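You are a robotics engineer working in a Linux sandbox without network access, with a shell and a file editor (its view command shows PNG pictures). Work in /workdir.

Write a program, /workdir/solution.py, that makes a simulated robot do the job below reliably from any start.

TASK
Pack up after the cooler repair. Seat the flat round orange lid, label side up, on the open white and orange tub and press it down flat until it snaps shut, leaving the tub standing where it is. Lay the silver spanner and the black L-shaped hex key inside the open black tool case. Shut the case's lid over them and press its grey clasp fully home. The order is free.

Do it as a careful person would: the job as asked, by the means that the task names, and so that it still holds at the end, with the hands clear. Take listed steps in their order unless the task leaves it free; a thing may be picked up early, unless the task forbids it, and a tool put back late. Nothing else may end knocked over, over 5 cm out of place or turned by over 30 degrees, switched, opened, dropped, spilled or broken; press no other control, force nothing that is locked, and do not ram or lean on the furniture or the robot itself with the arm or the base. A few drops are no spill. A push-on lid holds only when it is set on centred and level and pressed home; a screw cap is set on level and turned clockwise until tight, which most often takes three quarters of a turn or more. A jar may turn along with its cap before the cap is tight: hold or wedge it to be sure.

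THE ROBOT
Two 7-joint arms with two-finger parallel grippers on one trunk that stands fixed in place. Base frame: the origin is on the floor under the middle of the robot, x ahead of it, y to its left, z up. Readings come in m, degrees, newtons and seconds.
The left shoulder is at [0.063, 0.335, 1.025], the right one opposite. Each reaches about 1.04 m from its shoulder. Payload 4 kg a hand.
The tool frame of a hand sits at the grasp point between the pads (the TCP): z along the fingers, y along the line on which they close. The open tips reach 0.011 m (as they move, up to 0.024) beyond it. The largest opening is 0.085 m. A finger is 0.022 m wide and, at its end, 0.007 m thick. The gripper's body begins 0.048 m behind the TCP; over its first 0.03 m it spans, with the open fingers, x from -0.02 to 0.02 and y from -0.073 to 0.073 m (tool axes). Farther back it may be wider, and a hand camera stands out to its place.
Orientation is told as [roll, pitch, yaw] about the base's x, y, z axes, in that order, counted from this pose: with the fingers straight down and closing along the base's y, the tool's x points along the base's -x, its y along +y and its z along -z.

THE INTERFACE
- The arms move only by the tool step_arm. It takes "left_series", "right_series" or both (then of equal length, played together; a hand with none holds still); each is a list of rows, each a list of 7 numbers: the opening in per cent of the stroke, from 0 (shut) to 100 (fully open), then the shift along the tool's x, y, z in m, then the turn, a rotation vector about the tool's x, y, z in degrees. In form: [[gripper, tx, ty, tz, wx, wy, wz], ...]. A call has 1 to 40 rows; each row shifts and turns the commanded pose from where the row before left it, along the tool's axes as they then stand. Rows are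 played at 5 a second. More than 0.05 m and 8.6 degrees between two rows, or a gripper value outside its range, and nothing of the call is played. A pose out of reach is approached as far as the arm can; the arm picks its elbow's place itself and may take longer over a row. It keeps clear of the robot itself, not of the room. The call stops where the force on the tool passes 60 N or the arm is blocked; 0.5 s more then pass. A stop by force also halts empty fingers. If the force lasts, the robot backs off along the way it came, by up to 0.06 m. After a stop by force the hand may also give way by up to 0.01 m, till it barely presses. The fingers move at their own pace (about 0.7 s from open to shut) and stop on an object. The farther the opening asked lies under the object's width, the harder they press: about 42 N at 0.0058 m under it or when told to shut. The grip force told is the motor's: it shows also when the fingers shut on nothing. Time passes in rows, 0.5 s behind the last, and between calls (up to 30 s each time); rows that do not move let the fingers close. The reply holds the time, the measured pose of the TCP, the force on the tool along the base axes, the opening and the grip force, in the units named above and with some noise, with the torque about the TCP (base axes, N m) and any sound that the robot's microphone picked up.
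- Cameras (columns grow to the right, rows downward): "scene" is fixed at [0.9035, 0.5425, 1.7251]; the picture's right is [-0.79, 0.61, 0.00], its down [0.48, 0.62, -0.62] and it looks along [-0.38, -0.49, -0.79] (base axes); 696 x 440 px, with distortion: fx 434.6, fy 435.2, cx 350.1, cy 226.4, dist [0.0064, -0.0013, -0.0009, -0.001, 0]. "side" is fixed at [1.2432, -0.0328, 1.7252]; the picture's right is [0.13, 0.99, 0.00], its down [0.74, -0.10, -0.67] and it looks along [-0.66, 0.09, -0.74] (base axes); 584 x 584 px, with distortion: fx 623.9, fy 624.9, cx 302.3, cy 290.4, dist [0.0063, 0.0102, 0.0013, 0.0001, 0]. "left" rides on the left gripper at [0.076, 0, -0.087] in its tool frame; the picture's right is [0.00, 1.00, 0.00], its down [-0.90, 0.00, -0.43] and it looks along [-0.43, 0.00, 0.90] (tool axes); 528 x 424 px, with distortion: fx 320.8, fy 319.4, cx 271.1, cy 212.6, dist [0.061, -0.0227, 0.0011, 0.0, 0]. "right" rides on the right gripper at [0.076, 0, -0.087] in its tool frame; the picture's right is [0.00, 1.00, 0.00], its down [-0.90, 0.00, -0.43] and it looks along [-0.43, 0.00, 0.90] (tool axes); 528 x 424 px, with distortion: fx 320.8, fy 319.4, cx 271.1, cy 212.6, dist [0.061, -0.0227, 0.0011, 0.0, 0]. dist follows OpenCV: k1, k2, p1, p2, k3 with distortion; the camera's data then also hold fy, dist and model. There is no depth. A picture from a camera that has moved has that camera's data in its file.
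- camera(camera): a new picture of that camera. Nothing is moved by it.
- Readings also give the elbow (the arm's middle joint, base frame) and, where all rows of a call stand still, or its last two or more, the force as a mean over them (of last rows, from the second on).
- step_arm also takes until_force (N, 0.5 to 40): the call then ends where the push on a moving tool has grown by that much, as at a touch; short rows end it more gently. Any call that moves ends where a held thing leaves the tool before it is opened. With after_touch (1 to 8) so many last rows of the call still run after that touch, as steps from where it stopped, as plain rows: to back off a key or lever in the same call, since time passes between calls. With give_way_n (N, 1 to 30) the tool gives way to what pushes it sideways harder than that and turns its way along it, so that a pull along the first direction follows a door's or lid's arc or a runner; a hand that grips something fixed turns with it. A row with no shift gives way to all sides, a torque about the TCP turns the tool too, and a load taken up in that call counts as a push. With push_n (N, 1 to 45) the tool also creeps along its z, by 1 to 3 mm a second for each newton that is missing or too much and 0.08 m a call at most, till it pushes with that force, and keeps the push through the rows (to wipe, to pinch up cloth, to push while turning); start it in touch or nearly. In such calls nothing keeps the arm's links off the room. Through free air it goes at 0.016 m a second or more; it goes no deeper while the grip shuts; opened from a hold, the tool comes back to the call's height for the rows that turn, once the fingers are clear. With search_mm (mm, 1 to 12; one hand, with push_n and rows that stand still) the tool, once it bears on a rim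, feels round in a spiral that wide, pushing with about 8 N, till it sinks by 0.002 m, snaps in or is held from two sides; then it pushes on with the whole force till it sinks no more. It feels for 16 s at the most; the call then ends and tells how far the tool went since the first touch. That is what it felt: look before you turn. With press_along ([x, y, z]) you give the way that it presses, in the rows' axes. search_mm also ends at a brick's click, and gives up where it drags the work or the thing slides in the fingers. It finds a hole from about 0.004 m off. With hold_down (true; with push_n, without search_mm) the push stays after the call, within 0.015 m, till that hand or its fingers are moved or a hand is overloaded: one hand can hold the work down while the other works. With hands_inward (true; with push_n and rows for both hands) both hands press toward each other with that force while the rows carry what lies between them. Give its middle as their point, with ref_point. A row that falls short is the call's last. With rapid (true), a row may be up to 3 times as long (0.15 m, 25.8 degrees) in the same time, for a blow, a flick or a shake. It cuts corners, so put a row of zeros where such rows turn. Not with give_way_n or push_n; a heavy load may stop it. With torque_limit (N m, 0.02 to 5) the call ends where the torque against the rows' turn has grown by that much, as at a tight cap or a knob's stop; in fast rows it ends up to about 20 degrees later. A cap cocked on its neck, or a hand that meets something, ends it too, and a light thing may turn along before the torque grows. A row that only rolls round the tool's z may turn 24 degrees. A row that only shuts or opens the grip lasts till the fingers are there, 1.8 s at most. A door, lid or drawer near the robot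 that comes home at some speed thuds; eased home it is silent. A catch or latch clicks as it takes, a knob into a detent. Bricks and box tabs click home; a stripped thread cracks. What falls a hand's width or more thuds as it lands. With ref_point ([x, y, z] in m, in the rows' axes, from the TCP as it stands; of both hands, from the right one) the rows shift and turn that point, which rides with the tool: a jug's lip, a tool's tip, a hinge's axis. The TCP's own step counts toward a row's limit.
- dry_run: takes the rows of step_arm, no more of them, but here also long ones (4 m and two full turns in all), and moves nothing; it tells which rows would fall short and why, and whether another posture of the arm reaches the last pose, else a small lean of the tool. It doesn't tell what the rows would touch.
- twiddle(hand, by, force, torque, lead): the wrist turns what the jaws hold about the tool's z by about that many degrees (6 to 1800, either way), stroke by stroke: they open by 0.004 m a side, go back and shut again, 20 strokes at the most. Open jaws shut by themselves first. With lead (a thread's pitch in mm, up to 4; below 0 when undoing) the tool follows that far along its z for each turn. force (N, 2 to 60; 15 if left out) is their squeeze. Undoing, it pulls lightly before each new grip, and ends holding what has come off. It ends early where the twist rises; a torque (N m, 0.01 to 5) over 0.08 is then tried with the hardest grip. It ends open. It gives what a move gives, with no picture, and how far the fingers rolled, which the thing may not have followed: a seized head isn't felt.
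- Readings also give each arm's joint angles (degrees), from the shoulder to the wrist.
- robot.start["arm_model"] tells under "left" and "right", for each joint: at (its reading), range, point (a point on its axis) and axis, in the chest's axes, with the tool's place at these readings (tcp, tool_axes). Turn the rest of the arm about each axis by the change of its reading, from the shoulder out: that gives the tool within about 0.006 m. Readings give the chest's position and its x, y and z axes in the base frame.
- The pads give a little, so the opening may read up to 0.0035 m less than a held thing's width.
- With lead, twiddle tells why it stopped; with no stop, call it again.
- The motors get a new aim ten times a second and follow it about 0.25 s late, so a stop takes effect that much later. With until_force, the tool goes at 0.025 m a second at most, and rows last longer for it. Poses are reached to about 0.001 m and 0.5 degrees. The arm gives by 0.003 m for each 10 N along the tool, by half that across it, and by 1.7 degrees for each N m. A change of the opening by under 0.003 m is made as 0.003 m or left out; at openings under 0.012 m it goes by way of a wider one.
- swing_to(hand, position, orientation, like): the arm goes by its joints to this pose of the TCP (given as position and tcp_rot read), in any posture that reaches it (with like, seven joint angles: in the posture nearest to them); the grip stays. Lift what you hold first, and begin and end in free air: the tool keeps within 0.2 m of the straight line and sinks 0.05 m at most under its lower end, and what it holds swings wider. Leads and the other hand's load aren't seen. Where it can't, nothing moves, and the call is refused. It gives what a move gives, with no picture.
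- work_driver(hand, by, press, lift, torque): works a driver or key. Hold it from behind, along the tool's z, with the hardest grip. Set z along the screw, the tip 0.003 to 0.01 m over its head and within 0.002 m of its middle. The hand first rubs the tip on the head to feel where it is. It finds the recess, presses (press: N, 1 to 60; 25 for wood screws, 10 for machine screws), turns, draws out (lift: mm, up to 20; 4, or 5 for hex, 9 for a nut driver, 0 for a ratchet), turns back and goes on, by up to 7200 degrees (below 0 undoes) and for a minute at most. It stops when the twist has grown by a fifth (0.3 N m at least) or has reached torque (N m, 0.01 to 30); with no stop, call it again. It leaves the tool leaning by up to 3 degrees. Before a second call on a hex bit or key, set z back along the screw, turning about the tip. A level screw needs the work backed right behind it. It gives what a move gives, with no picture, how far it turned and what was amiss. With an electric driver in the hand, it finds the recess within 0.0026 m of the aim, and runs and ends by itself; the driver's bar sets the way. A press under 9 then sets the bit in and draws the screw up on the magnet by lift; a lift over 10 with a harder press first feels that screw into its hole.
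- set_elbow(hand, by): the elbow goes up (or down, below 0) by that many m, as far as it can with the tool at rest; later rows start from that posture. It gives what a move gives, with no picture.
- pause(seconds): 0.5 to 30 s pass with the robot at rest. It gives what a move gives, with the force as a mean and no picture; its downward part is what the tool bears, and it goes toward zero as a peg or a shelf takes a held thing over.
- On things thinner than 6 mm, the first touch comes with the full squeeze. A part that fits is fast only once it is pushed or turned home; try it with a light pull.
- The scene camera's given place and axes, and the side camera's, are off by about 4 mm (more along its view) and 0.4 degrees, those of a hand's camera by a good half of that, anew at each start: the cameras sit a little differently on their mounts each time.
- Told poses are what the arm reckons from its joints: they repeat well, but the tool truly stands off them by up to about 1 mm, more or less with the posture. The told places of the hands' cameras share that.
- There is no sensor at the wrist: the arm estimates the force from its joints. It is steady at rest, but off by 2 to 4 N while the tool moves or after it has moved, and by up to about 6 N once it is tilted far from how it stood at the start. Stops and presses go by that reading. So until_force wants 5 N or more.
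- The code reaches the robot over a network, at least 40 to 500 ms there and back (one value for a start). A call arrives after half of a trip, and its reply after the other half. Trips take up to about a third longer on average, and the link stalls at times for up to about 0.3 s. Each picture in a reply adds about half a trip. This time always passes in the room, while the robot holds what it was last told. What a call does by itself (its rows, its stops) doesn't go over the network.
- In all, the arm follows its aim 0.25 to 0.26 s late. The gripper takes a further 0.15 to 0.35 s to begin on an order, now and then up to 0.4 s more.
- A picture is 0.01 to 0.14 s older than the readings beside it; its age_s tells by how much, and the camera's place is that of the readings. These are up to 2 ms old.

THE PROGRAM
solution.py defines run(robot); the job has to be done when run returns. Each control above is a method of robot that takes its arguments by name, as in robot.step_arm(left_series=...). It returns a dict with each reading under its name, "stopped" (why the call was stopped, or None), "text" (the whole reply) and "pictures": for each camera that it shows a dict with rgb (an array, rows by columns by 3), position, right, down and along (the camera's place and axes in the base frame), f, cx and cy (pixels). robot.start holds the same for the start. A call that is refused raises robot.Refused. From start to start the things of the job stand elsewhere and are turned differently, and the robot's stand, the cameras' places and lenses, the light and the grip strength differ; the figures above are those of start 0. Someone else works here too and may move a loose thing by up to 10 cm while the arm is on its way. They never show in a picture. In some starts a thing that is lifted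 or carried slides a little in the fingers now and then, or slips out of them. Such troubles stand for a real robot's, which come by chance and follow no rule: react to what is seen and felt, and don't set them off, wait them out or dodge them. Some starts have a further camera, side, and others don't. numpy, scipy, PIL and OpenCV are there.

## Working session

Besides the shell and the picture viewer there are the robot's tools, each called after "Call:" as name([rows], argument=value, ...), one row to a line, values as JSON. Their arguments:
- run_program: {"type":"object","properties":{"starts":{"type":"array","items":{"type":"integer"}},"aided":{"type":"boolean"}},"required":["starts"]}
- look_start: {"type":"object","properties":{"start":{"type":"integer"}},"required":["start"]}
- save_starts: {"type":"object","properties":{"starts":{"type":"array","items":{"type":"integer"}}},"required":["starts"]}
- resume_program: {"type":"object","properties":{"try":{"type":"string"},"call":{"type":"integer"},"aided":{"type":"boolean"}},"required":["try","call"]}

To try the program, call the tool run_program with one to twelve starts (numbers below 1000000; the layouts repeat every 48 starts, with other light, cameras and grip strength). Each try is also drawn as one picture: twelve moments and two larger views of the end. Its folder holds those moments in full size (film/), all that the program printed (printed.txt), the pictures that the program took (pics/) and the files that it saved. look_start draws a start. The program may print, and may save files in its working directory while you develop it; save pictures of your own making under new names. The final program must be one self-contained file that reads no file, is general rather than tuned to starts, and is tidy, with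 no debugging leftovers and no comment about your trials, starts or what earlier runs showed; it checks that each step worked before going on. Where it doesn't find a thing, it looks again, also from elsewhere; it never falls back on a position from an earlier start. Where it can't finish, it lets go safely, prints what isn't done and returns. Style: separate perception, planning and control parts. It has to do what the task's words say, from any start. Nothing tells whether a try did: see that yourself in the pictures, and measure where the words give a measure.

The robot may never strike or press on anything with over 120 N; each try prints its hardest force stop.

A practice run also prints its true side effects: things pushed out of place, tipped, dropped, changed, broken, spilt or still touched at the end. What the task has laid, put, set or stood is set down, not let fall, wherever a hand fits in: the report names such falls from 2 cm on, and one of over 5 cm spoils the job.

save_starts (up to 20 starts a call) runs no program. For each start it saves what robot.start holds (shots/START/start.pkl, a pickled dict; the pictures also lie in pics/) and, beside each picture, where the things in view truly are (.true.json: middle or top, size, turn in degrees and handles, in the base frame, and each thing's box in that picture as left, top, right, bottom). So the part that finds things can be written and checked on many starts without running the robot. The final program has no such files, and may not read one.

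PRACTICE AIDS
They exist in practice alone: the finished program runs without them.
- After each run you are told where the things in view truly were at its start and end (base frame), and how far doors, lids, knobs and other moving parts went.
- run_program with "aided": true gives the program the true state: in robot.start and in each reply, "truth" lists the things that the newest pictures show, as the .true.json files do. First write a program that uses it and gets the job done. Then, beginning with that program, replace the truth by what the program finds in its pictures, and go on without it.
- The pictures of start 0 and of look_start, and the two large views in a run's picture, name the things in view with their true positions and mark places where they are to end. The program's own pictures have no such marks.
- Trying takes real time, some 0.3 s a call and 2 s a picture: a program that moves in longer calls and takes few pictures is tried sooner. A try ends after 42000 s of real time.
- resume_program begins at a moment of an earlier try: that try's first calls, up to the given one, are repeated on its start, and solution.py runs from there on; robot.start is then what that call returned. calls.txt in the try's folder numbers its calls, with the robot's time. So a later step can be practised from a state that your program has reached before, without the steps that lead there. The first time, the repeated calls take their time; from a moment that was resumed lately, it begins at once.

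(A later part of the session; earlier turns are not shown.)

```bash
cd /workdir; ls; ls src dev; wc -l src/*.py dev/*.py; cat src/p0_head.py src/p1_things.py
```

```text
dev
last.sh
mont.py
pics
runs
shots
solution.py
src
start0
summ.py
tmp
dev:
base.py
e1.py
e2.py
e3.py
e4.py
e5.py
e6.py
e7.py
e8.py
lay.py
lib.py
t_cal.py
t_cool.py
t_crop.py
t_feat.py
t_fp.py
t_hand.py
t_plan.py
t_survey.py
t_tri.py

src:
p0_head.py
p1_things.py
p2_perception.py
p3_planning.py
  126 src/p0_head.py
  152 src/p1_things.py
  427 src/p2_perception.py
  613 src/p3_planning.py
  115 dev/base.py
   36 dev/e1.py
   23 dev/e2.py
   27 dev/e3.py
   29 dev/e4.py
   23 dev/e5.py
   24 dev/e6.py
   27 dev/e7.py
   12 dev/e8.py
   24 dev/lay.py
   34 dev/lib.py
   16 dev/t_cal.py
   18 dev/t_cool.py
   18 dev/t_crop.py
   11 dev/t_feat.py
   10 dev/t_fp.py
   26 dev/t_hand.py
   19 dev/t_plan.py
   21 dev/t_survey.py
   18 dev/t_tri.py
 1849 total
"""Pack up after the cooler repair.

The spanner and the hex key are laid in the tool case, the case is eased shut and
its clasp pressed home, and the orange lid is seated on the tub and snapped on.

Parts: geometry, the things' shapes, perception, planning, control, the job.
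Lengths are in metres in the base frame, angles in degrees unless they are joints'.
"""
import copy
import heapq
import itertools
from collections import namedtuple

import cv2
import numpy as np
from scipy import ndimage
from scipy.spatial.distance import cdist
from scipy.spatial.transform import Rotation

# ================================================================ geometry

UP = np.array([0.0, 0.0, 1.0])
FINGERS_DOWN = np.diag([-1.0, 1.0, -1.0])
HANDS = ("left", "right")

Pose = namedtuple("Pose", "p R")    # place, and axes as columns


def other_hand(hand):
    return "right" if hand == "left" else "left"


def unit(v):
    return np.asarray(v, float) / np.linalg.norm(v)


def cos(angle):
    return np.cos(np.radians(angle))


def sin(angle):
    return np.sin(np.radians(angle))


def heading(yaw):
    """The level direction at this yaw."""
    return np.stack([cos(yaw), sin(yaw), np.zeros_like(yaw, float)], -1)


def yaw_of(v):
    return np.degrees(np.arctan2(v[1], v[0]))


def turn(axis, angle):
    return Rotation.from_rotvec(np.radians(angle) * unit(axis)).as_matrix()


def yawed(yaw):
    c, s = cos(yaw), sin(yaw)
    return np.array([[c, -s, 0.0], [s, c, 0.0], [0.0, 0.0, 1.0]])


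def turn_between(R, Q):
    """The rotation vector, in R's own axes, that takes R to Q."""
    return Rotation.from_matrix(R.T @ Q).as_rotvec(degrees=True)


def tool_axes(z, x):
    """Axes with the fingers along z and the camera's side as near to x as can be."""
    z = unit(z)
    x = unit(x - z * (x @ z))
    return np.column_stack([x, np.cross(z, x), z])


def leaning(lean, yaw):
    """The fingers' direction, tipped from straight down toward this yaw."""
    return sin(lean) * heading(yaw) - cos(lean) * UP


def shifted(pose, by):
    return Pose(pose.p + by, pose.R)


def level_gap(a, b):
    return float(np.hypot(a[0] - b[0], a[1] - b[1]))


def between(a, b, step, step_turn):
    """Poses along the straight way from a to b, without a itself."""
    spin = turn_between(a.R, b.R)
    n = int(max(np.linalg.norm(b.p - a.p) / step, np.linalg.norm(spin) / step_turn)) + 1
    parts = np.arange(1, n + 1) / n
    turns = Rotation.from_rotvec(np.outer(parts, spin), degrees=True).as_matrix()
    return [Pose(a.p + t * (b.p - a.p), a.R @ Q) for t, Q in zip(parts, turns)]


def traced(poses, step=0.03, step_turn=12):
    """The way through these poses in small steps."""
    return poses[:1] + [x for a, b in zip(poses, poses[1:]) for x in between(a, b, step, step_turn)]


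class Block:
    """A box, whose upright edges may be rounded out by a radius: with no width, a cylinder."""

    def __init__(self, centre, half, axes=np.eye(3), radius=0.0, margin=0.005):
        self.centre, self.half, self.axes = np.asarray(centre, float), np.asarray(half, float), axes
        self.radius, self.margin = radius, margin

    @classmethod
    def spanning(cls, origin, axes, low, high, **more):
        low, high = np.array(low), np.array(high)
        return cls(origin + axes @ (low + high) / 2, (high - low) / 2, axes, **more)

    def distance(self, points):
        out = np.abs((points - self.centre) @ self.axes) - self.half
        side = np.hypot(np.maximum(out[..., 0], 0), np.maximum(out[..., 1], 0)) - self.radius
        return np.hypot(np.maximum(side, 0), np.maximum(out[..., 2], 0))

    def corners(self, grow=0.0):
        signs = np.array(list(itertools.product((-1, 1), repeat=3)))
        points = signs * (self.half + grow)
        if self.radius:
            points = (points[:, None] + self.radius * heading(np.arange(0, 360, 30))).reshape(-1, 3)
        return self.centre + points @ self.axes.T


# ================================================================ the things' shapes

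BENCH = 0.880               # height of the bench top
LID_RADIUS = 0.059
LID_HEIGHT = 0.0095
LABEL_RADIUS = 0.0415
TUB_RADIUS = 0.055
TUB_HEIGHT = 0.089


def on_bench(x, y, height=0.0):
    return np.array([x, y, BENCH + height])


def upright_cylinder(foot, radius, height, margin=0.005):
    return Block(foot + UP * height / 2, (0, 0, height / 2), radius=radius, margin=margin)


class Placed:
    """Something that stands on the bench, with its own level axes."""

    def __init__(self, x, y, yaw):
        self.origin, self.yaw, self.axes = on_bench(x, y), yaw, yawed(yaw)

    def at(self, *local):
        return self.origin + np.array(local, float).squeeze() @ self.axes.T

    def box(self, low, high, **more):
        return Block.spanning(self.origin, self.axes, low, high, **more)


class Bench(Placed):
    """The bench, from its front left corner; its x leads inward from the front edge."""

    def depth(self, points):
        return (points - self.origin) @ self.axes[:, 0]

    def holds(self, points):
        local = (points - self.origin) @ self.axes
        return (local[..., 0] > 0) & (local[..., 1] < 0)

    def blocks(self):
        return {"bench": self.box((0, -2.2, -0.3), (1.2, 0, 0), margin=0.002),
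                "chair": self.box((0.15, 0.02, -0.5), (1.2, 0.6, 0.12), margin=0.01)}


class Cooler(Placed):
    HALF = np.array([0.162, 0.275])
    RED_HEIGHT, HEIGHT = 0.19, 0.315

    def red_part(self):
        return self.box((*-self.HALF, 0), (*self.HALF, self.RED_HEIGHT))

    def blocks(self):
        wide, long = self.HALF
        return {"cooler": self.box((-wide, -long, 0), (wide, long, self.HEIGHT), margin=0.018),
                "cooler handles": self.box((-0.085, -long - 0.035, 0), (0.085, long + 0.035, 0.1), margin=0.01),
                "cooler latch": self.box((-wide - 0.025, -0.06, 0), (wide + 0.025, 0.06, 0.08), margin=0.01)}


class Case(Placed):
    """The tool case, from the middle of its floor; its x leads from the hinge to the clasp."""
    HALF = np.array([0.098, 0.129])
    INNER = np.array([0.09, 0.12])
    FLOOR, WALL, TOP = 0.004, 0.026, 0.035
    HINGE = np.array([-0.101, 0.0, 0.028])
    CLASP = np.array([0.1035, 0.0, 0.012])
    FLAP_LENGTH, FLAP_WIDTH = 0.030, 0.028
    LID_LENGTH = 0.2

    def __init__(self, x, y, yaw, opening):
        super().__init__(x, y, yaw)
        self.opening = opening

    def lid_axes(self, opening):
        c, s = cos(opening), sin(opening)
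        return self.axes @ np.array([[c, 0, -s], [0, 1, 0], [s, 0, c]])

    def tray(self):
        return self.box((*-self.HALF, 0), (*self.HALF, self.WALL), margin=0.002)

    def lid(self, opening=None):
        axes = self.lid_axes(self.opening if opening is None else opening)
        return Block.spanning(self.at(self.HINGE), axes, (0.002, -self.HALF[1], -0.002),
                              (self.LID_LENGTH, self.HALF[1], 0.007), margin=0.004)

    def flap(self):
        """The clasp, as it sticks out when it is open."""
        half = self.FLAP_WIDTH / 2
        return self.box((self.HALF[0], -half, 0.006), (self.CLASP[0] + self.FLAP_LENGTH, half, 0.016), margin=0.002)

    def handle(self):
        return self.box((-0.055, -self.HALF[1] - 0.037, 0), (0.055, -self.HALF[1], 0.02), margin=0.002)

    def blocks(self):
        return {"case": self.tray(), "case lid": self.lid(), "case handle": self.handle(), "clasp": self.flap()}

    def room_inside(self, points):
        """How far these points lie inside the walls, at the least."""
        return (self.INNER - np.abs((points - self.origin) @ self.axes)[..., :2]).min((-1, -2))


class Tool(Placed):
    """A flat tool, from the place where it is gripped; its x runs along the shaft."""

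    def __init__(self, kind, x, y, yaw, mirrored=False):
        super().__init__(x, y, yaw)
        self.kind, self.mirrored = kind, mirrored

    def outline(self):
        """Points along the tool's middle line."""
        return self.at(self.kind.spine * (1, -1 if self.mirrored else 1, 0))


class ToolKind:
    """A tool's shape: straight bars (from, to, width), and free ends (place, direction)."""

    def __init__(self, name, bars, ends, grip_width, thickness):
        self.name, self.grip_width, self.thickness = name, grip_width, thickness
        self.bars, self.ends = bars, ends
        self.spine = np.vstack([np.linspace((*a, 0), (*b, 0), 8) for a, b, _ in bars])


SPANNER = ToolKind("spanner", [((-0.072, 0), (0.072, 0), 0.012)],
                   [((-0.074, 0), 180), ((0.074, 0), 0)], grip_width=0.011, thickness=0.007)
HEX_KEY = ToolKind("hex key", [((-0.054, 0), (0.036, 0), 0.005), ((0.038, 0.006), (0.038, 0.031), 0.005)],
                   [((-0.055, 0), 180), ((0.038, 0.033), 90)], grip_width=0.005, thickness=0.005)


class Scene:
    """What is known of the bench and the things on it. Of lid and tub: the middle of the top."""

    def __init__(self):
        self.bench = self.cooler = self.case = self.tub = self.lid = None
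        self.tools, self.clutter = {}, []

    def blocks(self):
        blocks = {f"clutter {i}": block for i, block in enumerate(self.clutter)}
        for thing in (self.bench, self.cooler, self.case):
            blocks.update(thing.blocks() if thing else {})
        if self.tub is not None:
            blocks["tub"] = upright_cylinder(on_bench(*self.tub[:2]), TUB_RADIUS, TUB_HEIGHT)
        if self.lid is not None:
            blocks["lid"] = upright_cylinder(self.lid - UP * LID_HEIGHT, LID_RADIUS, LID_HEIGHT, 0.002)
        return blocks

    def standing(self, but=()):
        """The things on the bench, which hide it from a camera."""
        return [block for name, block in self.blocks().items()
                if not name.startswith(("bench", "chair", "clutter", *but))]
```

```bash
cd /workdir; cat src/p3_planning.py
```

```text
# ================================================================ planning

STROKE = 0.085      # the gripper's largest opening


def tip_reach(opening):
    """How far the finger tips stand beyond the TCP; they swing forward as they shut."""
    return np.sqrt(0.0575 ** 2 - (0.037 - (STROKE - opening) / 2) ** 2) - 0.033


FINGER_BALLS = 10   # so many of a hand's balls, the first ones, are its fingers


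def hand_balls(opening):
    """Balls (x, y, z, radius in the tool's axes) that fill the hand up to the wrist."""
    tip, half = tip_reach(opening), opening / 2
    finger = [(x, half + 0.004, tip - back, 0.007) for x in (-0.005, 0.005) for back in (0.007, 0.019)]
    finger += [(0, half + 0.008, tip - 0.033, 0.013)]
    linkage = [(0, half + 0.015, tip - 0.05, 0.018), (0, 0.039 + 0.38 * half, -0.052, 0.02),
               (0, 0.046 + 0.15 * half, -0.075, 0.019), (0.056, 0.027, -0.15, 0.024)]
    middle = [(0, 0, -0.07, 0.028), (-0.04, 0, -0.1, 0.024), (0.081, 0, -0.097, 0.026),
              (0.056, 0, -0.15, 0.024), (0, 0, -0.31, 0.06)]
    middle += [(0, 0, z, 0.043) for z in (-0.11, -0.145, -0.18, -0.215, -0.255)]
    mirror = np.array([1, -1, 1, 1])
    return np.vstack([finger, finger * mirror, linkage, linkage * mirror, middle])


def carried(balls, poses):
    """The balls in the base frame, for each of these poses of the tool."""
    places, axes = np.array([pose.p for pose in poses]), np.array([pose.R for pose in poses])
    centres = places[:, None] + np.einsum("nij,bj->nbi", axes, balls[:, :3])
    return np.concatenate([centres, np.broadcast_to(balls[:, 3:], (*centres.shape[:2], 1))], -1)


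class Arm:
    """One arm's kinematics, from the model that the robot gives. Joint angles are in radians."""
    WRIST = 0.31    # from the wrist's middle to the TCP

    def __init__(self, start, hand):
        model, chest = start["arm_model"][hand], np.array(start["chest axes"]).T
        origin = np.array(start["chest position"])
        self.zero = np.radians(model["at"])
        self.low, self.high = np.radians(model["range"]).T
        self.points = np.array(model["point"]) @ chest.T + origin
        self.axes = np.array([unit(axis) for axis in model["axis"]]) @ chest.T
        self.tool = Pose(chest @ model["tcp"] + origin,
                         Rotation.from_matrix(chest @ np.array(model["tool_axes"]).T).as_matrix())
        self.cross = np.array([np.cross(np.eye(3), axis) for axis in self.axes])
        self.shoulder = self.points[1]

    def forward(self, q):
        """The tool's pose, and a point on each joint's axis and that axis."""
        d = (q - self.zero)[:, None, None]
        turns = np.eye(3) + np.sin(d) * self.cross + (1 - np.cos(d)) * self.cross @ self.cross
        R, t = np.eye(3), np.zeros(3)
        points, axes = np.empty((7, 3)), np.empty((7, 3))
        for i in range(7):
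            points[i], axes[i] = R @ self.points[i] + t, R @ self.axes[i]
            R = R @ turns[i]
            t = points[i] - R @ self.points[i]
        return Pose(R @ self.tool.p + t, R @ self.tool.R), points, axes

    def link_balls(self, q):
        """Balls that fill the forearm and the outer part of the upper arm."""
        _, points, _ = self.forward(q)
        centres = np.vstack([np.linspace(points[5], points[3], 7)[1:], np.linspace(points[3], points[1], 8)[1:6]])
        return np.column_stack([centres, np.full(len(centres), 0.055)])

    def balls(self, q, hand):
        """The hand's balls and the links', in this posture."""
        return np.vstack([carried(hand, [self.forward(q)[0]])[0], self.link_balls(q)])

    def stretch(self, poses):
        """How far the wrist is from the shoulder, for each pose."""
        return np.linalg.norm([pose.p - self.WRIST * pose.R[:, 2] - self.shoulder for pose in poses], axis=1)

    def solve(self, goal, q, rounds=25):
        """The posture near q that reaches the pose, whatever the joints' ranges; or None."""
        for _ in range(rounds):
            pose, points, axes = self.forward(q)
            error = np.r_[goal.p - pose.p, 0.3 * Rotation.from_matrix(goal.R @ pose.R.T).as_rotvec()]
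            if error @ error < 1e-7:
                return q
            J = np.vstack([np.cross(axes, pose.p - points).T, 0.3 * axes.T])
            change = J.T @ np.linalg.solve(J @ J.T + 1e-4 * np.eye(6), error)
            q = q + change * min(1, 0.5 / np.abs(change).max())
        return None

    def within(self, q, spare=0.07):
        return q is not None and (q > self.low + spare).all() and (q < self.high - spare).all()

    def follow(self, q, poses):
        """The postures that the arm runs through along these poses, or None if it cannot."""
        postures = []
        for pose in poses:
            before, q = q, self.solve(pose, q, 12)
            if not self.within(q) or np.abs(q - before).max() > 0.7:
                return None
            postures.append(q)
        return postures

    def strain(self, q):
        """How awkward a posture is: near the joints' ends, twisted, or with a straight wrist."""
        nearness = np.minimum(q - self.low, self.high - q)
        return (2 * np.sum(np.maximum(0.4 - nearness, 0) ** 2) + 0.1 * q[2] ** 2 + 0.015 * (q[4] ** 2 + q[6] ** 2)
                + max(0.3 - abs(q[5]), 0))

    def postures(self, pose):
        """Different postures that reach the pose with the elbow up, the easiest first."""
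        wrist = pose.p - self.WRIST * pose.R[:, 2] - self.shoulder
        found = []
        for twist, (roll, bend) in itertools.product((0, -0.7, 0.7), ((0, 1), (1.6, 1.2), (-1.6, 1.2), (0, -0.7))):
            q = np.array([-np.arctan2(wrist[1], wrist[0]) + twist, 0.4, twist, 1.5, roll, bend, 0.0])
            spin = self.forward(q)[0].R.T @ pose.R[:, 0]
            q[6] = np.arctan2(spin[1], spin[0])
            q = self.solve(pose, q)
            if q is not None:
                q = (q + np.pi) % (2 * np.pi) - np.pi
                if self.within(q) and all(np.abs(q - other).max() > 0.25 for other in found):
                    found.append(q)
        return sorted(found, key=self.strain)


class Option:
    """One way to do a step: a hand, the poses it goes through, and what that costs.

    touches names the things that the fingers may touch, ignores those left out of the check.
    load holds balls for what the hand carries. Further details become attributes.
    """

    def __init__(self, cost, hand, poses, opening=0.0, touches=(), ignores=(), load=None, **details):
        self.cost, self.hand, self.poses, self.opening = cost, hand, poses, opening
        self.touches, self.ignores, self.load = touches, ignores, load
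        self.postures = self.route = None   # filled in by the planner; no route means a straight way
        vars(self).update(details)


def loaded_hand(opening, load):
    """A hand's balls with its load's put first, and how many of them are meant to touch things."""
    balls = hand_balls(opening)
    return (balls, FINGER_BALLS) if load is None else (np.vstack([load, balls]), FINGER_BALLS + len(load))


class Planner:
    """Picks among options those that the arm reaches clear of everything, and finds the way there."""
    ENOUGH_ROOM = 0.025
    TRAVEL_ROOM = 0.02
    LONGEST, SHORTEST = 0.726, 0.25     # from shoulder to wrist

    def __init__(self, arms, scene, postures):
        self.arms, self.postures = arms, dict(postures)
        self.blocks = scene.blocks()
        self.blocks["pole"] = Block((-0.05, 0, 1.3), (0, 0, 0.6), radius=0.03, margin=0.015)
        self.blocks["platform"] = Block((0.05, 0, 0.7), (0.125, 0.46, 0.04), margin=0.015)
        for hand, arm in arms.items():
            self.blocks[hand + " shoulder"] = Block(arm.shoulder - 0.14 * UP, (0, 0, 0.16), radius=0.05)

    def supposing(self, hand, q):
        """A planner for the time when this arm stands in that posture."""
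        later = copy.copy(self)
        later.postures = {**self.postures, hand: q}
        return later

    def other_arm(self, hand):
        other = other_hand(hand)
        return self.arms[other].balls(self.postures[other], hand_balls(STROKE / 2))

    def room(self, balls, other_arm, touching=0, touches=(), ignores=()):
        """The least clearance of these balls (poses by balls by 4); the first ones may touch some things."""
        least = 1.0
        for name, block in self.blocks.items():
            if name not in ignores:
                mine = balls[:, touching:] if name in touches else balls
                least = min(least, (block.distance(mine[..., :3]) - mine[..., 3]).min() - block.margin)
        flat = balls.reshape(-1, 4)
        return min(least, (cdist(flat[:, :3], other_arm[:, :3]) - flat[:, 3:] - other_arm[:, 3]).min() - 0.015)

    def plans(self, options, tries=40):
        """The options that can be done, the best first, each with its postures and route."""
        others = {hand: self.other_arm(hand) for hand in HANDS}
        ranked = []
        for option in options:
            stretch = self.arms[option.hand].stretch(option.poses)
            if stretch.max() > self.LONGEST or stretch.min() < self.SHORTEST:
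                continue
            balls, touching = loaded_hand(option.opening, option.load)
            room = self.room(carried(balls, traced(option.poses)), others[option.hand],
                             touching, option.touches, option.ignores)
            if room > 0:
                option.cost += 1.5 * max(1 - room / self.ENOUGH_ROOM, 0) ** 2 + 15 * max(stretch.max() - 0.7, 0)
                ranked.append(option)
        ranked.sort(key=lambda option: option.cost)
        ready = []
        for option in ranked[:tries] + [None]:
            ready.sort(key=lambda plan: plan.cost)
            while ready and (option is None or ready[0].cost < option.cost + 0.2 or len(ready) > 7):
                plan = ready.pop(0)
                if plan.route is None or self.find_route(plan, others[plan.hand]):
                    yield plan
            if option and self.find_postures(option, others[option.hand]):
                ready.append(option)

    def best(self, options):
        return next(self.plans(options), None)

    def travelling_hand(self, option):
        """Empty hands travel open, so that their camera sees."""
        return loaded_hand(STROKE if option.load is None else option.opening, option.load)[0]

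    def clear_on_the_way(self, hand, postures, balls, other_arm):
        """Whether a way keeps its distance; near its ends, no more than the ends have is asked."""
        rooms = np.array([self.room(self.arms[hand].balls(q, balls)[None], other_arm) for q in postures])
        count = np.arange(len(rooms))
        asked = np.minimum(rooms[0] + 0.003 * count, rooms[-1] + 0.003 * count[::-1]) - 0.004
        return rooms[-1] > 0 and (rooms > np.minimum(asked, self.TRAVEL_ROOM)).all()

    def find_postures(self, option, other_arm):
        arm, now = self.arms[option.hand], self.postures[option.hand]
        way = traced(option.poses)
        firsts = [(q, True) for q in arm.postures(way[0])[:4]]
        straight = arm.follow(now, between(arm.forward(now)[0], way[0], 0.03, 8))
        if straight and self.clear_on_the_way(option.hand, [now] + straight, self.travelling_hand(option), other_arm):
            firsts.insert(0, (straight[-1], False))
        found = []
        for first, swung in firsts:
            postures = arm.follow(first, way)
            if postures and self.room(np.array([arm.link_balls(q) for q in postures]), other_arm) > 0.01:
                travel = 0.25 + 0.04 * np.abs(first - now).max() if swung else 0
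                found.append((max(map(arm.strain, postures)) + travel, postures, [] if swung else None))
        if found:
            strain, option.postures, option.route = min(found, key=lambda entry: entry[0])
            option.cost += strain
        return bool(found)

    def find_route(self, option, other_arm):
        """Postures to swing through to the option's first one: directly, or by way of higher ones."""
        hand, arm = option.hand, self.arms[option.hand]
        start, goal = self.postures[hand], option.postures[0]
        balls = self.travelling_hand(option)

        def raised(q):
            pose = arm.forward(q)[0]
            shifts = [0.1 * UP, -0.1 * pose.R[:, 2], 0.2 * UP - 0.06 * pose.R[:, 2], (1.27 - pose.p[2]) * UP]
            ways = [arm.follow(q, between(pose, shifted(pose, shift), 0.05, 90)) for shift in shifts]
            return [way[-1] for way in ways if way]

        def drawn_in(q):
            return np.array([q[0], -0.2, 0.0, 1.3, q[4], np.clip(q[5], -1.3, 1.3), q[6]])

        nodes = [start, goal] + raised(start) + raised(goal) + [drawn_in(start), drawn_in(goal)]
        queue, done = [(0.0, [0])], set()
        while queue:
            length, path = heapq.heappop(queue)
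            if path[-1] in done:
                continue
            if len(path) > 1:
                a, b = nodes[path[-2]], nodes[path[-1]]
                steps = np.linspace(a, b, int(np.abs(b - a).max() / 0.07) + 2)
                if not self.clear_on_the_way(hand, steps, balls, other_arm):
                    continue
            done.add(path[-1])
            if path[-1] == 1:
                option.route = [q for i, j in zip(path, path[1:]) for q in self.short_swings(arm, nodes[i], nodes[j])]
                return True
            for j in set(range(len(nodes))) - done:
                heapq.heappush(queue, (length + 0.3 + np.linalg.norm(nodes[j] - nodes[path[-1]]), path + [j]))
        return False

    def short_swings(self, arm, a, b):
        """The swing from a to b, cut into pieces in each of which the tool keeps near a straight line."""
        places = np.array([arm.forward(q)[0].p for q in np.linspace(a, b, 7)])
        astray = np.linalg.norm(places - np.linspace(places[0], places[-1], 7), axis=1).max()
        if astray < 0.1 and places[:, 2].min() > min(places[0, 2], places[-1, 2]) - 0.025:
            return [b]
        return self.short_swings(arm, a, (a + b) / 2) + self.short_swings(arm, (a + b) / 2, b)


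# ---------------------------------------------------------------- ways to look and to press

CAMERA_PLACE = np.array([0.076, 0.0, -0.087])   # in the tool's axes
CAMERA_AIM = 15     # what lies this far from the fingers' direction shows above their tips
FINGER_HALF_WIDTH, FINGER_END = 0.011, 0.007


def survey_pose(y, x=0.46):
    """High over the bench's front, with the camera looking down and ahead."""
    return Pose(np.array([x, y, 1.35]), tool_axes(leaning(43, 0), heading(0)))


def parking_options(hand):
    side = 1 if hand == "left" else -1
    return [Option(0.3 * i, hand, [survey_pose(side * y, 0.42)], STROKE) for i, y in enumerate((0.42, 0.52, 0.62))]


def viewing_options(planner, target, hands=HANDS, distances=(0.4, 0.48), avoid=()):
    """Poses from which a hand's camera has a free sight of the target, away from the eyes in avoid."""
    for hand in hands:
        outward = yaw_of(target - planner.arms[hand].shoulder)
< truncated lines 299-308 >
...          seen_before = sum(np.linalg.norm(eye - old) < 0.15 for old in avoid)
            yield Option(tilt / 50 + abs(swivel) / 300 + far + seen_before, hand,
                         [Pose(eye - R @ CAMERA_PLACE, R)], STROKE)


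def tip_on(point, R, opening=0.0):
    """The pose in which the lowest part of the finger tips is on the point."""
    half = np.array([FINGER_HALF_WIDTH, opening / 2 + FINGER_END])
    lowest = -half * np.clip(R[2, :2] / 0.15, -1, 1)
    tips = point - R[:, :2] @ lowest
    tips[2] = point[2] + np.abs(R[2, :2]) @ half
    return Pose(tips - tip_reach(opening) * R[:, 2], R)


def backed_off(pose, far):
    return shifted(pose, -far * pose.R[:, 2])


def fingertip_axes(planner, hand, point, leans, swivels):
    """(cost, axes) for shut fingers that come down on a point: upright and unturned costs least."""
    outward = yaw_of(point - planner.arms[hand].shoulder)
    for lean in leans:
        for swivel, spin in itertools.product(swivels if lean else (0,), (0, -60, 60, -110, 110)):
            R = tool_axes(leaning(lean, outward + swivel), heading(outward + swivel)) @ yawed(spin)
            yield lean / 50 + abs(swivel) / 400 + abs(spin) / 300, R


def stroke_options(planner, points, touches, hands=HANDS):
    """Shut finger tips come down on the first point and go on through the others."""
    for hand in hands:
        for cost, R in fingertip_axes(planner, hand, points[0], (0, 12, 22, 31, 38), (0, -30, 30)):
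            poses = [tip_on(point, R) for point in points]
            yield Option(cost, hand, [backed_off(poses[0], 0.12), *poses, shifted(poses[-1], 0.03 * UP),
                                      backed_off(poses[-1], 0.1)], touches=touches)


# ---------------------------------------------------------------- ways to stow a tool

def tool_opening(kind):
    return kind.grip_width + 0.019


def tool_grip_pose(tool, lean_along, lean_across, side, level):
    along, across = tool.axes[:, 0], tool.axes[:, 1]
    z = -UP + np.tan(np.radians(lean_along)) * along + np.tan(np.radians(lean_across)) * across
    R = tool_axes(z, side * along)
    pose = tip_on(tool.origin + UP * (level + 0.0004), R, tool.kind.grip_width)
    return shifted(pose, across * ((tool.origin + UP * (level + 0.002) - pose.p) @ R[:, 1]) / (across @ R[:, 1]))


def tool_grip_options(tool, level):
    touches = ("bench", "case") if level else ("bench",)
    for hand, along, across, side in itertools.product(
            HANDS, (0, -10, 10, -19, 19, -27, 27), (0, -5, 5, -9, 9), (1, -1)):
        grip = tool_grip_pose(tool, along, across, side, level)
        hover = backed_off(grip, 0.11)
        yield Option(abs(along) / 40 + (across / 8) ** 2, hand, [hover, grip, shifted(grip, 0.03 * UP), hover],
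                     tool_opening(tool.kind), touches, leans=(along, across, side))


def tool_load(tool, grip):
    """Balls for the held tool, in the hand's axes."""
    centres = (tool.outline() + UP * 0.003 - grip.p) @ grip.R
    return np.column_stack([centres, np.full(len(centres), 0.011)])


def tool_place_options(planner, hand, tool, grip, level, case, laid):
    """Places on the case's floor, clear of its walls and of the tools laid there."""
    spots = np.array(list(itertools.product(np.linspace(-0.06, 0.06, 9), np.linspace(-0.09, 0.09, 13), [0])))
    places = case.at(spots)
    taken = np.vstack([other.outline() for other in laid] + [np.zeros(3)])
    arm, load = planner.arms[hand], tool_load(tool, shifted(grip, -level * UP))
    for spin in range(0, 360, 15):
        outlines = places[:, None] + (tool.outline() - tool.origin) @ yawed(spin).T
        to_walls = case.room_inside(outlines)
        to_tools = np.linalg.norm(outlines[:, :, None] - taken, axis=-1).min((1, 2))
        R = yawed(spin) @ grip.R
        poses = [Pose(p, R) for p in places + yawed(spin) @ (grip.p - tool.origin) + (Case.FLOOR - level) * UP]
        stretch = arm.stretch(poses)
        costs = (30 * np.maximum(0.04 - to_walls, 0) + 20 * np.maximum(0.055 - to_tools, 0)
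                 + 15 * np.maximum(stretch - 0.68, 0) + 6 * np.maximum(0.02 - spots[:, 0], 0)
                 + (0 if laid else 4 * np.maximum(0.045 - np.abs(spots[:, 1]), 0)))
        costs[(to_walls < 0.018) | (to_tools < 0.032) | (stretch > planner.LONGEST)] = np.inf
        for i in np.argsort(costs)[:5]:
            if np.isfinite(costs[i]):
                low = shifted(poses[i], 0.04 * UP)
                yield Option(costs[i], hand, [backed_off(low, 0.09), low, poses[i]], tool_opening(tool.kind),
                             ("bench", "case", "case handle", "clasp"), load=load,
                             laid=Tool(tool.kind, *places[i][:2], tool.yaw + spin, tool.mirrored))


def plan_tool_transfer(planner, tool, level, case, laid):
    """A grip on the tool with which it can also be laid flat in the case."""
    def places(option):
        return tool_place_options(planner, option.hand, tool, option.poses[1], level, case, laid)

    def reaches_case(option):
        return next(places(option), None) is not None

    found = []
    for grip in planner.plans(filter(reaches_case, tool_grip_options(tool, level))):
        if found and (len(found) > 3 or grip.cost + 0.6 > min(found)[0]):
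            break
        place = planner.supposing(grip.hand, grip.postures[-1]).best(places(grip))
        if place:
            found.append((grip.cost + place.cost, len(found), grip))
    return min(found)[2] if found else None


# ---------------------------------------------------------------- ways to shut the case

STRADDLE_OPENING, STRADDLE_DEPTH = 0.046, 0.02


def straddle_poses(case, side, z, radius, flip):
    """The open fingers take the lid's side edge between them, lower it and draw out from under it."""
    outward = side * case.axes[:, 1]
    nearly_shut = np.degrees((0.003 + 0.014 / np.hypot(z[0], z[1])) / radius)
    openings = np.linspace(case.opening, nearly_shut, 11)
    poses = []
    for opening, play in zip(openings, [0.009, 0.005] + [0] * 9):
        along, _, over = case.lid_axes(opening).T
        edge = case.at(Case.HINGE) + radius * along + Case.HALF[1] * outward - 0.002 * over
        y = unit(np.cross(z, along))
        y *= np.sign(y @ over)
        tcp = edge + (STRADDLE_OPENING / 2 - play) * y + (STRADDLE_DEPTH - tip_reach(STRADDLE_OPENING)) * z
        poses.append(Pose(tcp, np.column_stack([np.cross(flip * y, z), flip * y, z])))
    sliding_off = shifted(poses[-1], 0.026 * outward)
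    return [backed_off(poses[0], 0.09), *poses, sliding_off, backed_off(sliding_off, 0.08)], openings


def lowering_options(case):
    body = hand_balls(STRADDLE_OPENING)[FINGER_BALLS:]
    for side, lean, swivel, radius, flip in itertools.product(
            (1, -1), (42, 52, 62), (0, -18, 18, -35, 35), (0.17, 0.13, 0.1), (1, -1)):
        z = leaning(lean, case.yaw - side * 90 + swivel)
        poses, openings = straddle_poses(case, side, z, radius, flip)
        balls = carried(body, poses[1:-2])
        room = min((case.lid(opening).distance(b[:, :3]) - b[:, 3]).min() for opening, b in zip(openings, balls))
        if room > 0.004:
            for hand in HANDS:
                yield Option(abs(lean - 55) / 40 + (swivel / 40) ** 2 + 8 * (0.17 - radius), hand, poses,
                             STRADDLE_OPENING, ("case", "case handle"), ("case lid",), way=(side, z, radius, flip))


PINCH_OPENING = 0.043


def clasp_pose(case, R, out, up):
    """The pose in which the finger tips' edge toward the case is this far out and up from the clasp's pivot."""
    ahead = case.axes[:, 0]
    side = np.sign(R[:, 0] @ ahead) * FINGER_HALF_WIDTH * R[:, 0]
    sinking = max(side[2] * -2, 0)
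    return Pose(case.at(Case.CLASP) + out * ahead + (up + sinking) * UP + side - tip_reach(0.02) * R[:, 2], R)


def clasp_axes(case, lean, side):
    return tool_axes(leaning(lean, case.yaw), side * case.axes[:, 0])


def clasp_lift(case, lean, side, farther=0.0):
    """The fingers come down beside the open flap, pinch it, and raise it along its arc."""
    R, slope = clasp_axes(case, lean, side), np.tan(np.radians(max(lean, 0)))
    out = max(0.0195 + 0.007 * slope, 0.007 + 0.03 * slope) + farther
    arc = [clasp_pose(case, R, out - 0.025 * (1 - cos(t)), 0.025 * sin(t) - 0.008) for t in range(0, 51, 10)]
    return [shifted(arc[0], 0.035 * UP), *arc]


def clasp_push(case, lean, side):
    """Where the shut fingers stand before the raised flap."""
    return clasp_pose(case, clasp_axes(case, lean, side), 0.034, 0.013)


def clasp_options(case):
    for hand, lean, side in itertools.product(HANDS, (0, -12, -24, 10, 18, 24, 29, 33, 37), (1, -1)):
        lift, push = clasp_lift(case, lean, side), clasp_push(case, lean, side)
        hover = backed_off(lift[1], 0.1)
        poses = [hover, *lift, shifted(push, 0.012 * case.axes[:, 0]), shifted(push, -0.018 * case.axes[:, 0])]
        yield Option((max(lean, 0) / 22) ** 2 + abs(lean) / 60, hand, poses, PINCH_OPENING,
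                     ("bench", "clasp"), ("case", "case lid"), lean=lean, side=side)


def holding_poses(case, back, R):
    touch = tip_on(case.at(-back, 0, Case.TOP), R)
    return [backed_off(touch, 0.1), shifted(touch, 0.015 * UP), touch]


def holding_options(planner, hand, case):
    """The other hand's finger tips hold the shut lid down, in line with the clasp."""
    for back in (0.01, 0.04, 0.06):
        point = case.at(-back, 0, Case.TOP)
        for cost, R in fingertip_axes(planner, hand, point, (0, 20, 33, 45, 54), (0, -30, 30, -60, 60)):
            yield Option(0.6 * cost + 5 * back, hand, holding_poses(case, back, R),
                         touches=("case", "case lid"), back=back)


def plan_clasping(planner, case):
    """A way for one hand at the clasp that leaves the other room to hold the case."""
    found = []
    for pinch in itertools.islice(planner.plans(clasp_options(case)), 5):
        if found and pinch.cost + 0.8 > min(found)[0]:
            break
        hold = plan_holding(planner, pinch, case)
        if hold:
            found.append((pinch.cost + hold.cost, len(found), pinch))
    return min(found)[2] if found else None


def plan_holding(planner, pinch, case):
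    """The other hand's way, clear of the pinching arm wherever that goes."""
    hand = other_hand(pinch.hand)
    arm, fingers = planner.arms[pinch.hand], hand_balls(PINCH_OPENING)
    swept = np.vstack([arm.balls(q, fingers) for q in pinch.postures[2::3] + pinch.postures[-1:]])

    def leaves_room(option):
        balls = carried(hand_balls(0), option.poses[-1:])[0]
        return (cdist(balls[:, :3], swept[:, :3]) - balls[:, 3:] - swept[:, 3]).min() > 0.025

    options = filter(leaves_room, holding_options(planner, hand, case))
    return planner.supposing(pinch.hand, pinch.postures[0]).best(options)


# ---------------------------------------------------------------- ways to put the lid on the tub

OVER_EDGE = 0.028   # the lid's middle stays this far inside the bench's edge
LID_BITE, LID_OPENING = 0.012, 0.038


def lid_grip_pose(bench, lid, yaw, roll):
    """Level fingers, one over the other, on the rim that juts over the bench's edge."""
    z = heading(bench.yaw + yaw)
    tips = lid - (LID_RADIUS - LID_BITE) * heading(bench.yaw + np.clip(yaw, -27, 27))
    tips[2] = BENCH + 0.0058
    return Pose(tips - tip_reach(LID_HEIGHT) * z, np.column_stack([np.cross(roll * UP, z), roll * UP, z]))


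def lid_grip_options(bench, lid):
    inward = bench.axes[:, 0]
    for hand, yaw, roll in itertools.product(HANDS, (0, *range(15, 76, 10), *range(-15, -76, -10)), (1, -1)):
        grip = lid_grip_pose(bench, lid, yaw, roll)
        lifted = [shifted(grip, up * UP + far * inward) for up, far in ((0.024, 0), (0.06, 0.02), (0.095, 0.05))]
        yield Option((max(abs(yaw) - 35, 0) / 25) ** 2, hand, [backed_off(grip, 0.05), grip, *lifted],
                     LID_OPENING, ("bench",), ("lid",), way=(yaw, roll))


def lid_load(in_hand):
    """Balls for the lid, whose top's middle is at in_hand in the tool's axes."""
    angles = np.arange(0, 360, 30)
    centres = in_hand * (1, 0, 1) + 0.051 * np.column_stack([cos(angles), 0 * angles, sin(angles)])
    return np.column_stack([centres, np.full(len(centres), 0.009)])


def lid_place_poses(tub, in_hand, R):
    """The lid is laid on the rim as near the middle as the lower finger lets it, then pushed on."""
    z, tip = R[:, 2], tip_reach(LID_HEIGHT)
    aside = max(abs(in_hand[0]) - FINGER_HALF_WIDTH, 0)
    short = np.sqrt((TUB_RADIUS + 0.005) ** 2 - aside ** 2) - (in_hand[2] - tip)
    laid = Pose(tub - short * z - R @ (in_hand * (1, 0, 1)) + (LID_HEIGHT / 2 + 0.0007) * UP, R)
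    pushed = Pose(tub - (LID_RADIUS - 0.003 + tip_reach(0)) * z - 0.001 * UP, R)
    above = shifted(laid, 0.025 * UP)
    return [backed_off(above, 0.115), above, laid, backed_off(laid, 0.035),
            backed_off(pushed, short + 0.018), pushed, backed_off(shifted(pushed, 0.02 * UP), 0.08)]


def lid_place_options(hand, tub, in_hand, R):
    for spin in range(-180, 180, 12):
        yield Option(abs(spin) / 200, hand, lid_place_poses(tub, in_hand, yawed(spin) @ R), LID_OPENING,
                     ("tub",), load=lid_load(in_hand))


def plan_lid_grip(planner, bench, lid, tub):
    """A grip on the jutting lid from which it can be taken to the tub."""
    found = []
    for grip in itertools.islice(planner.plans(lid_grip_options(bench, lid)), 6):
        if found and grip.cost + 0.5 > min(found)[0]:
            break
        pose, later = grip.poses[1], planner.supposing(grip.hand, grip.postures[-1])
        later.blocks = {name: block for name, block in planner.blocks.items() if name != "lid"}
        place = later.best(lid_place_options(grip.hand, tub, (lid - pose.p) @ pose.R, pose.R))
        if place:
            found.append((grip.cost + place.cost + (place.route is not None), len(found), grip))
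    if not found:
        return None
    total, _, grip = min(found)
    grip.cost = total
    return grip


def plan_lid_slide(planner, scene):
    """The place on the bench's edge to which the lid can be slid, and from which it can be taken."""
    bench, lid = scene.bench, scene.lid
    in_the_way = scene.standing(but=("lid",)) + scene.clutter
    nearest = lid - (bench.depth(lid) - OVER_EDGE) * bench.axes[:, 0]
    found = []
    for aside in (0, 0.04, -0.04, 0.08, -0.08, 0.13, -0.13, 0.18, -0.18):
        goal = nearest + aside * bench.axes[:, 1]
        if found and min(found)[0] < 1.6 + 4 * abs(aside):
            break
        rooms = np.min([block.distance(np.linspace(lid, goal, 12)) for block in in_the_way], axis=0)
        if bench.holds(goal + 0.07 * bench.axes[:, 1]) and rooms.min() > min(LID_RADIUS + 0.004, rooms[0] - 0.002):
            grip = plan_lid_grip(planner, bench, goal, scene.tub)
            if grip:
                found.append((grip.cost + 4 * abs(aside), tuple(goal)))
    return np.array(min(found)[1]) if found else None
```

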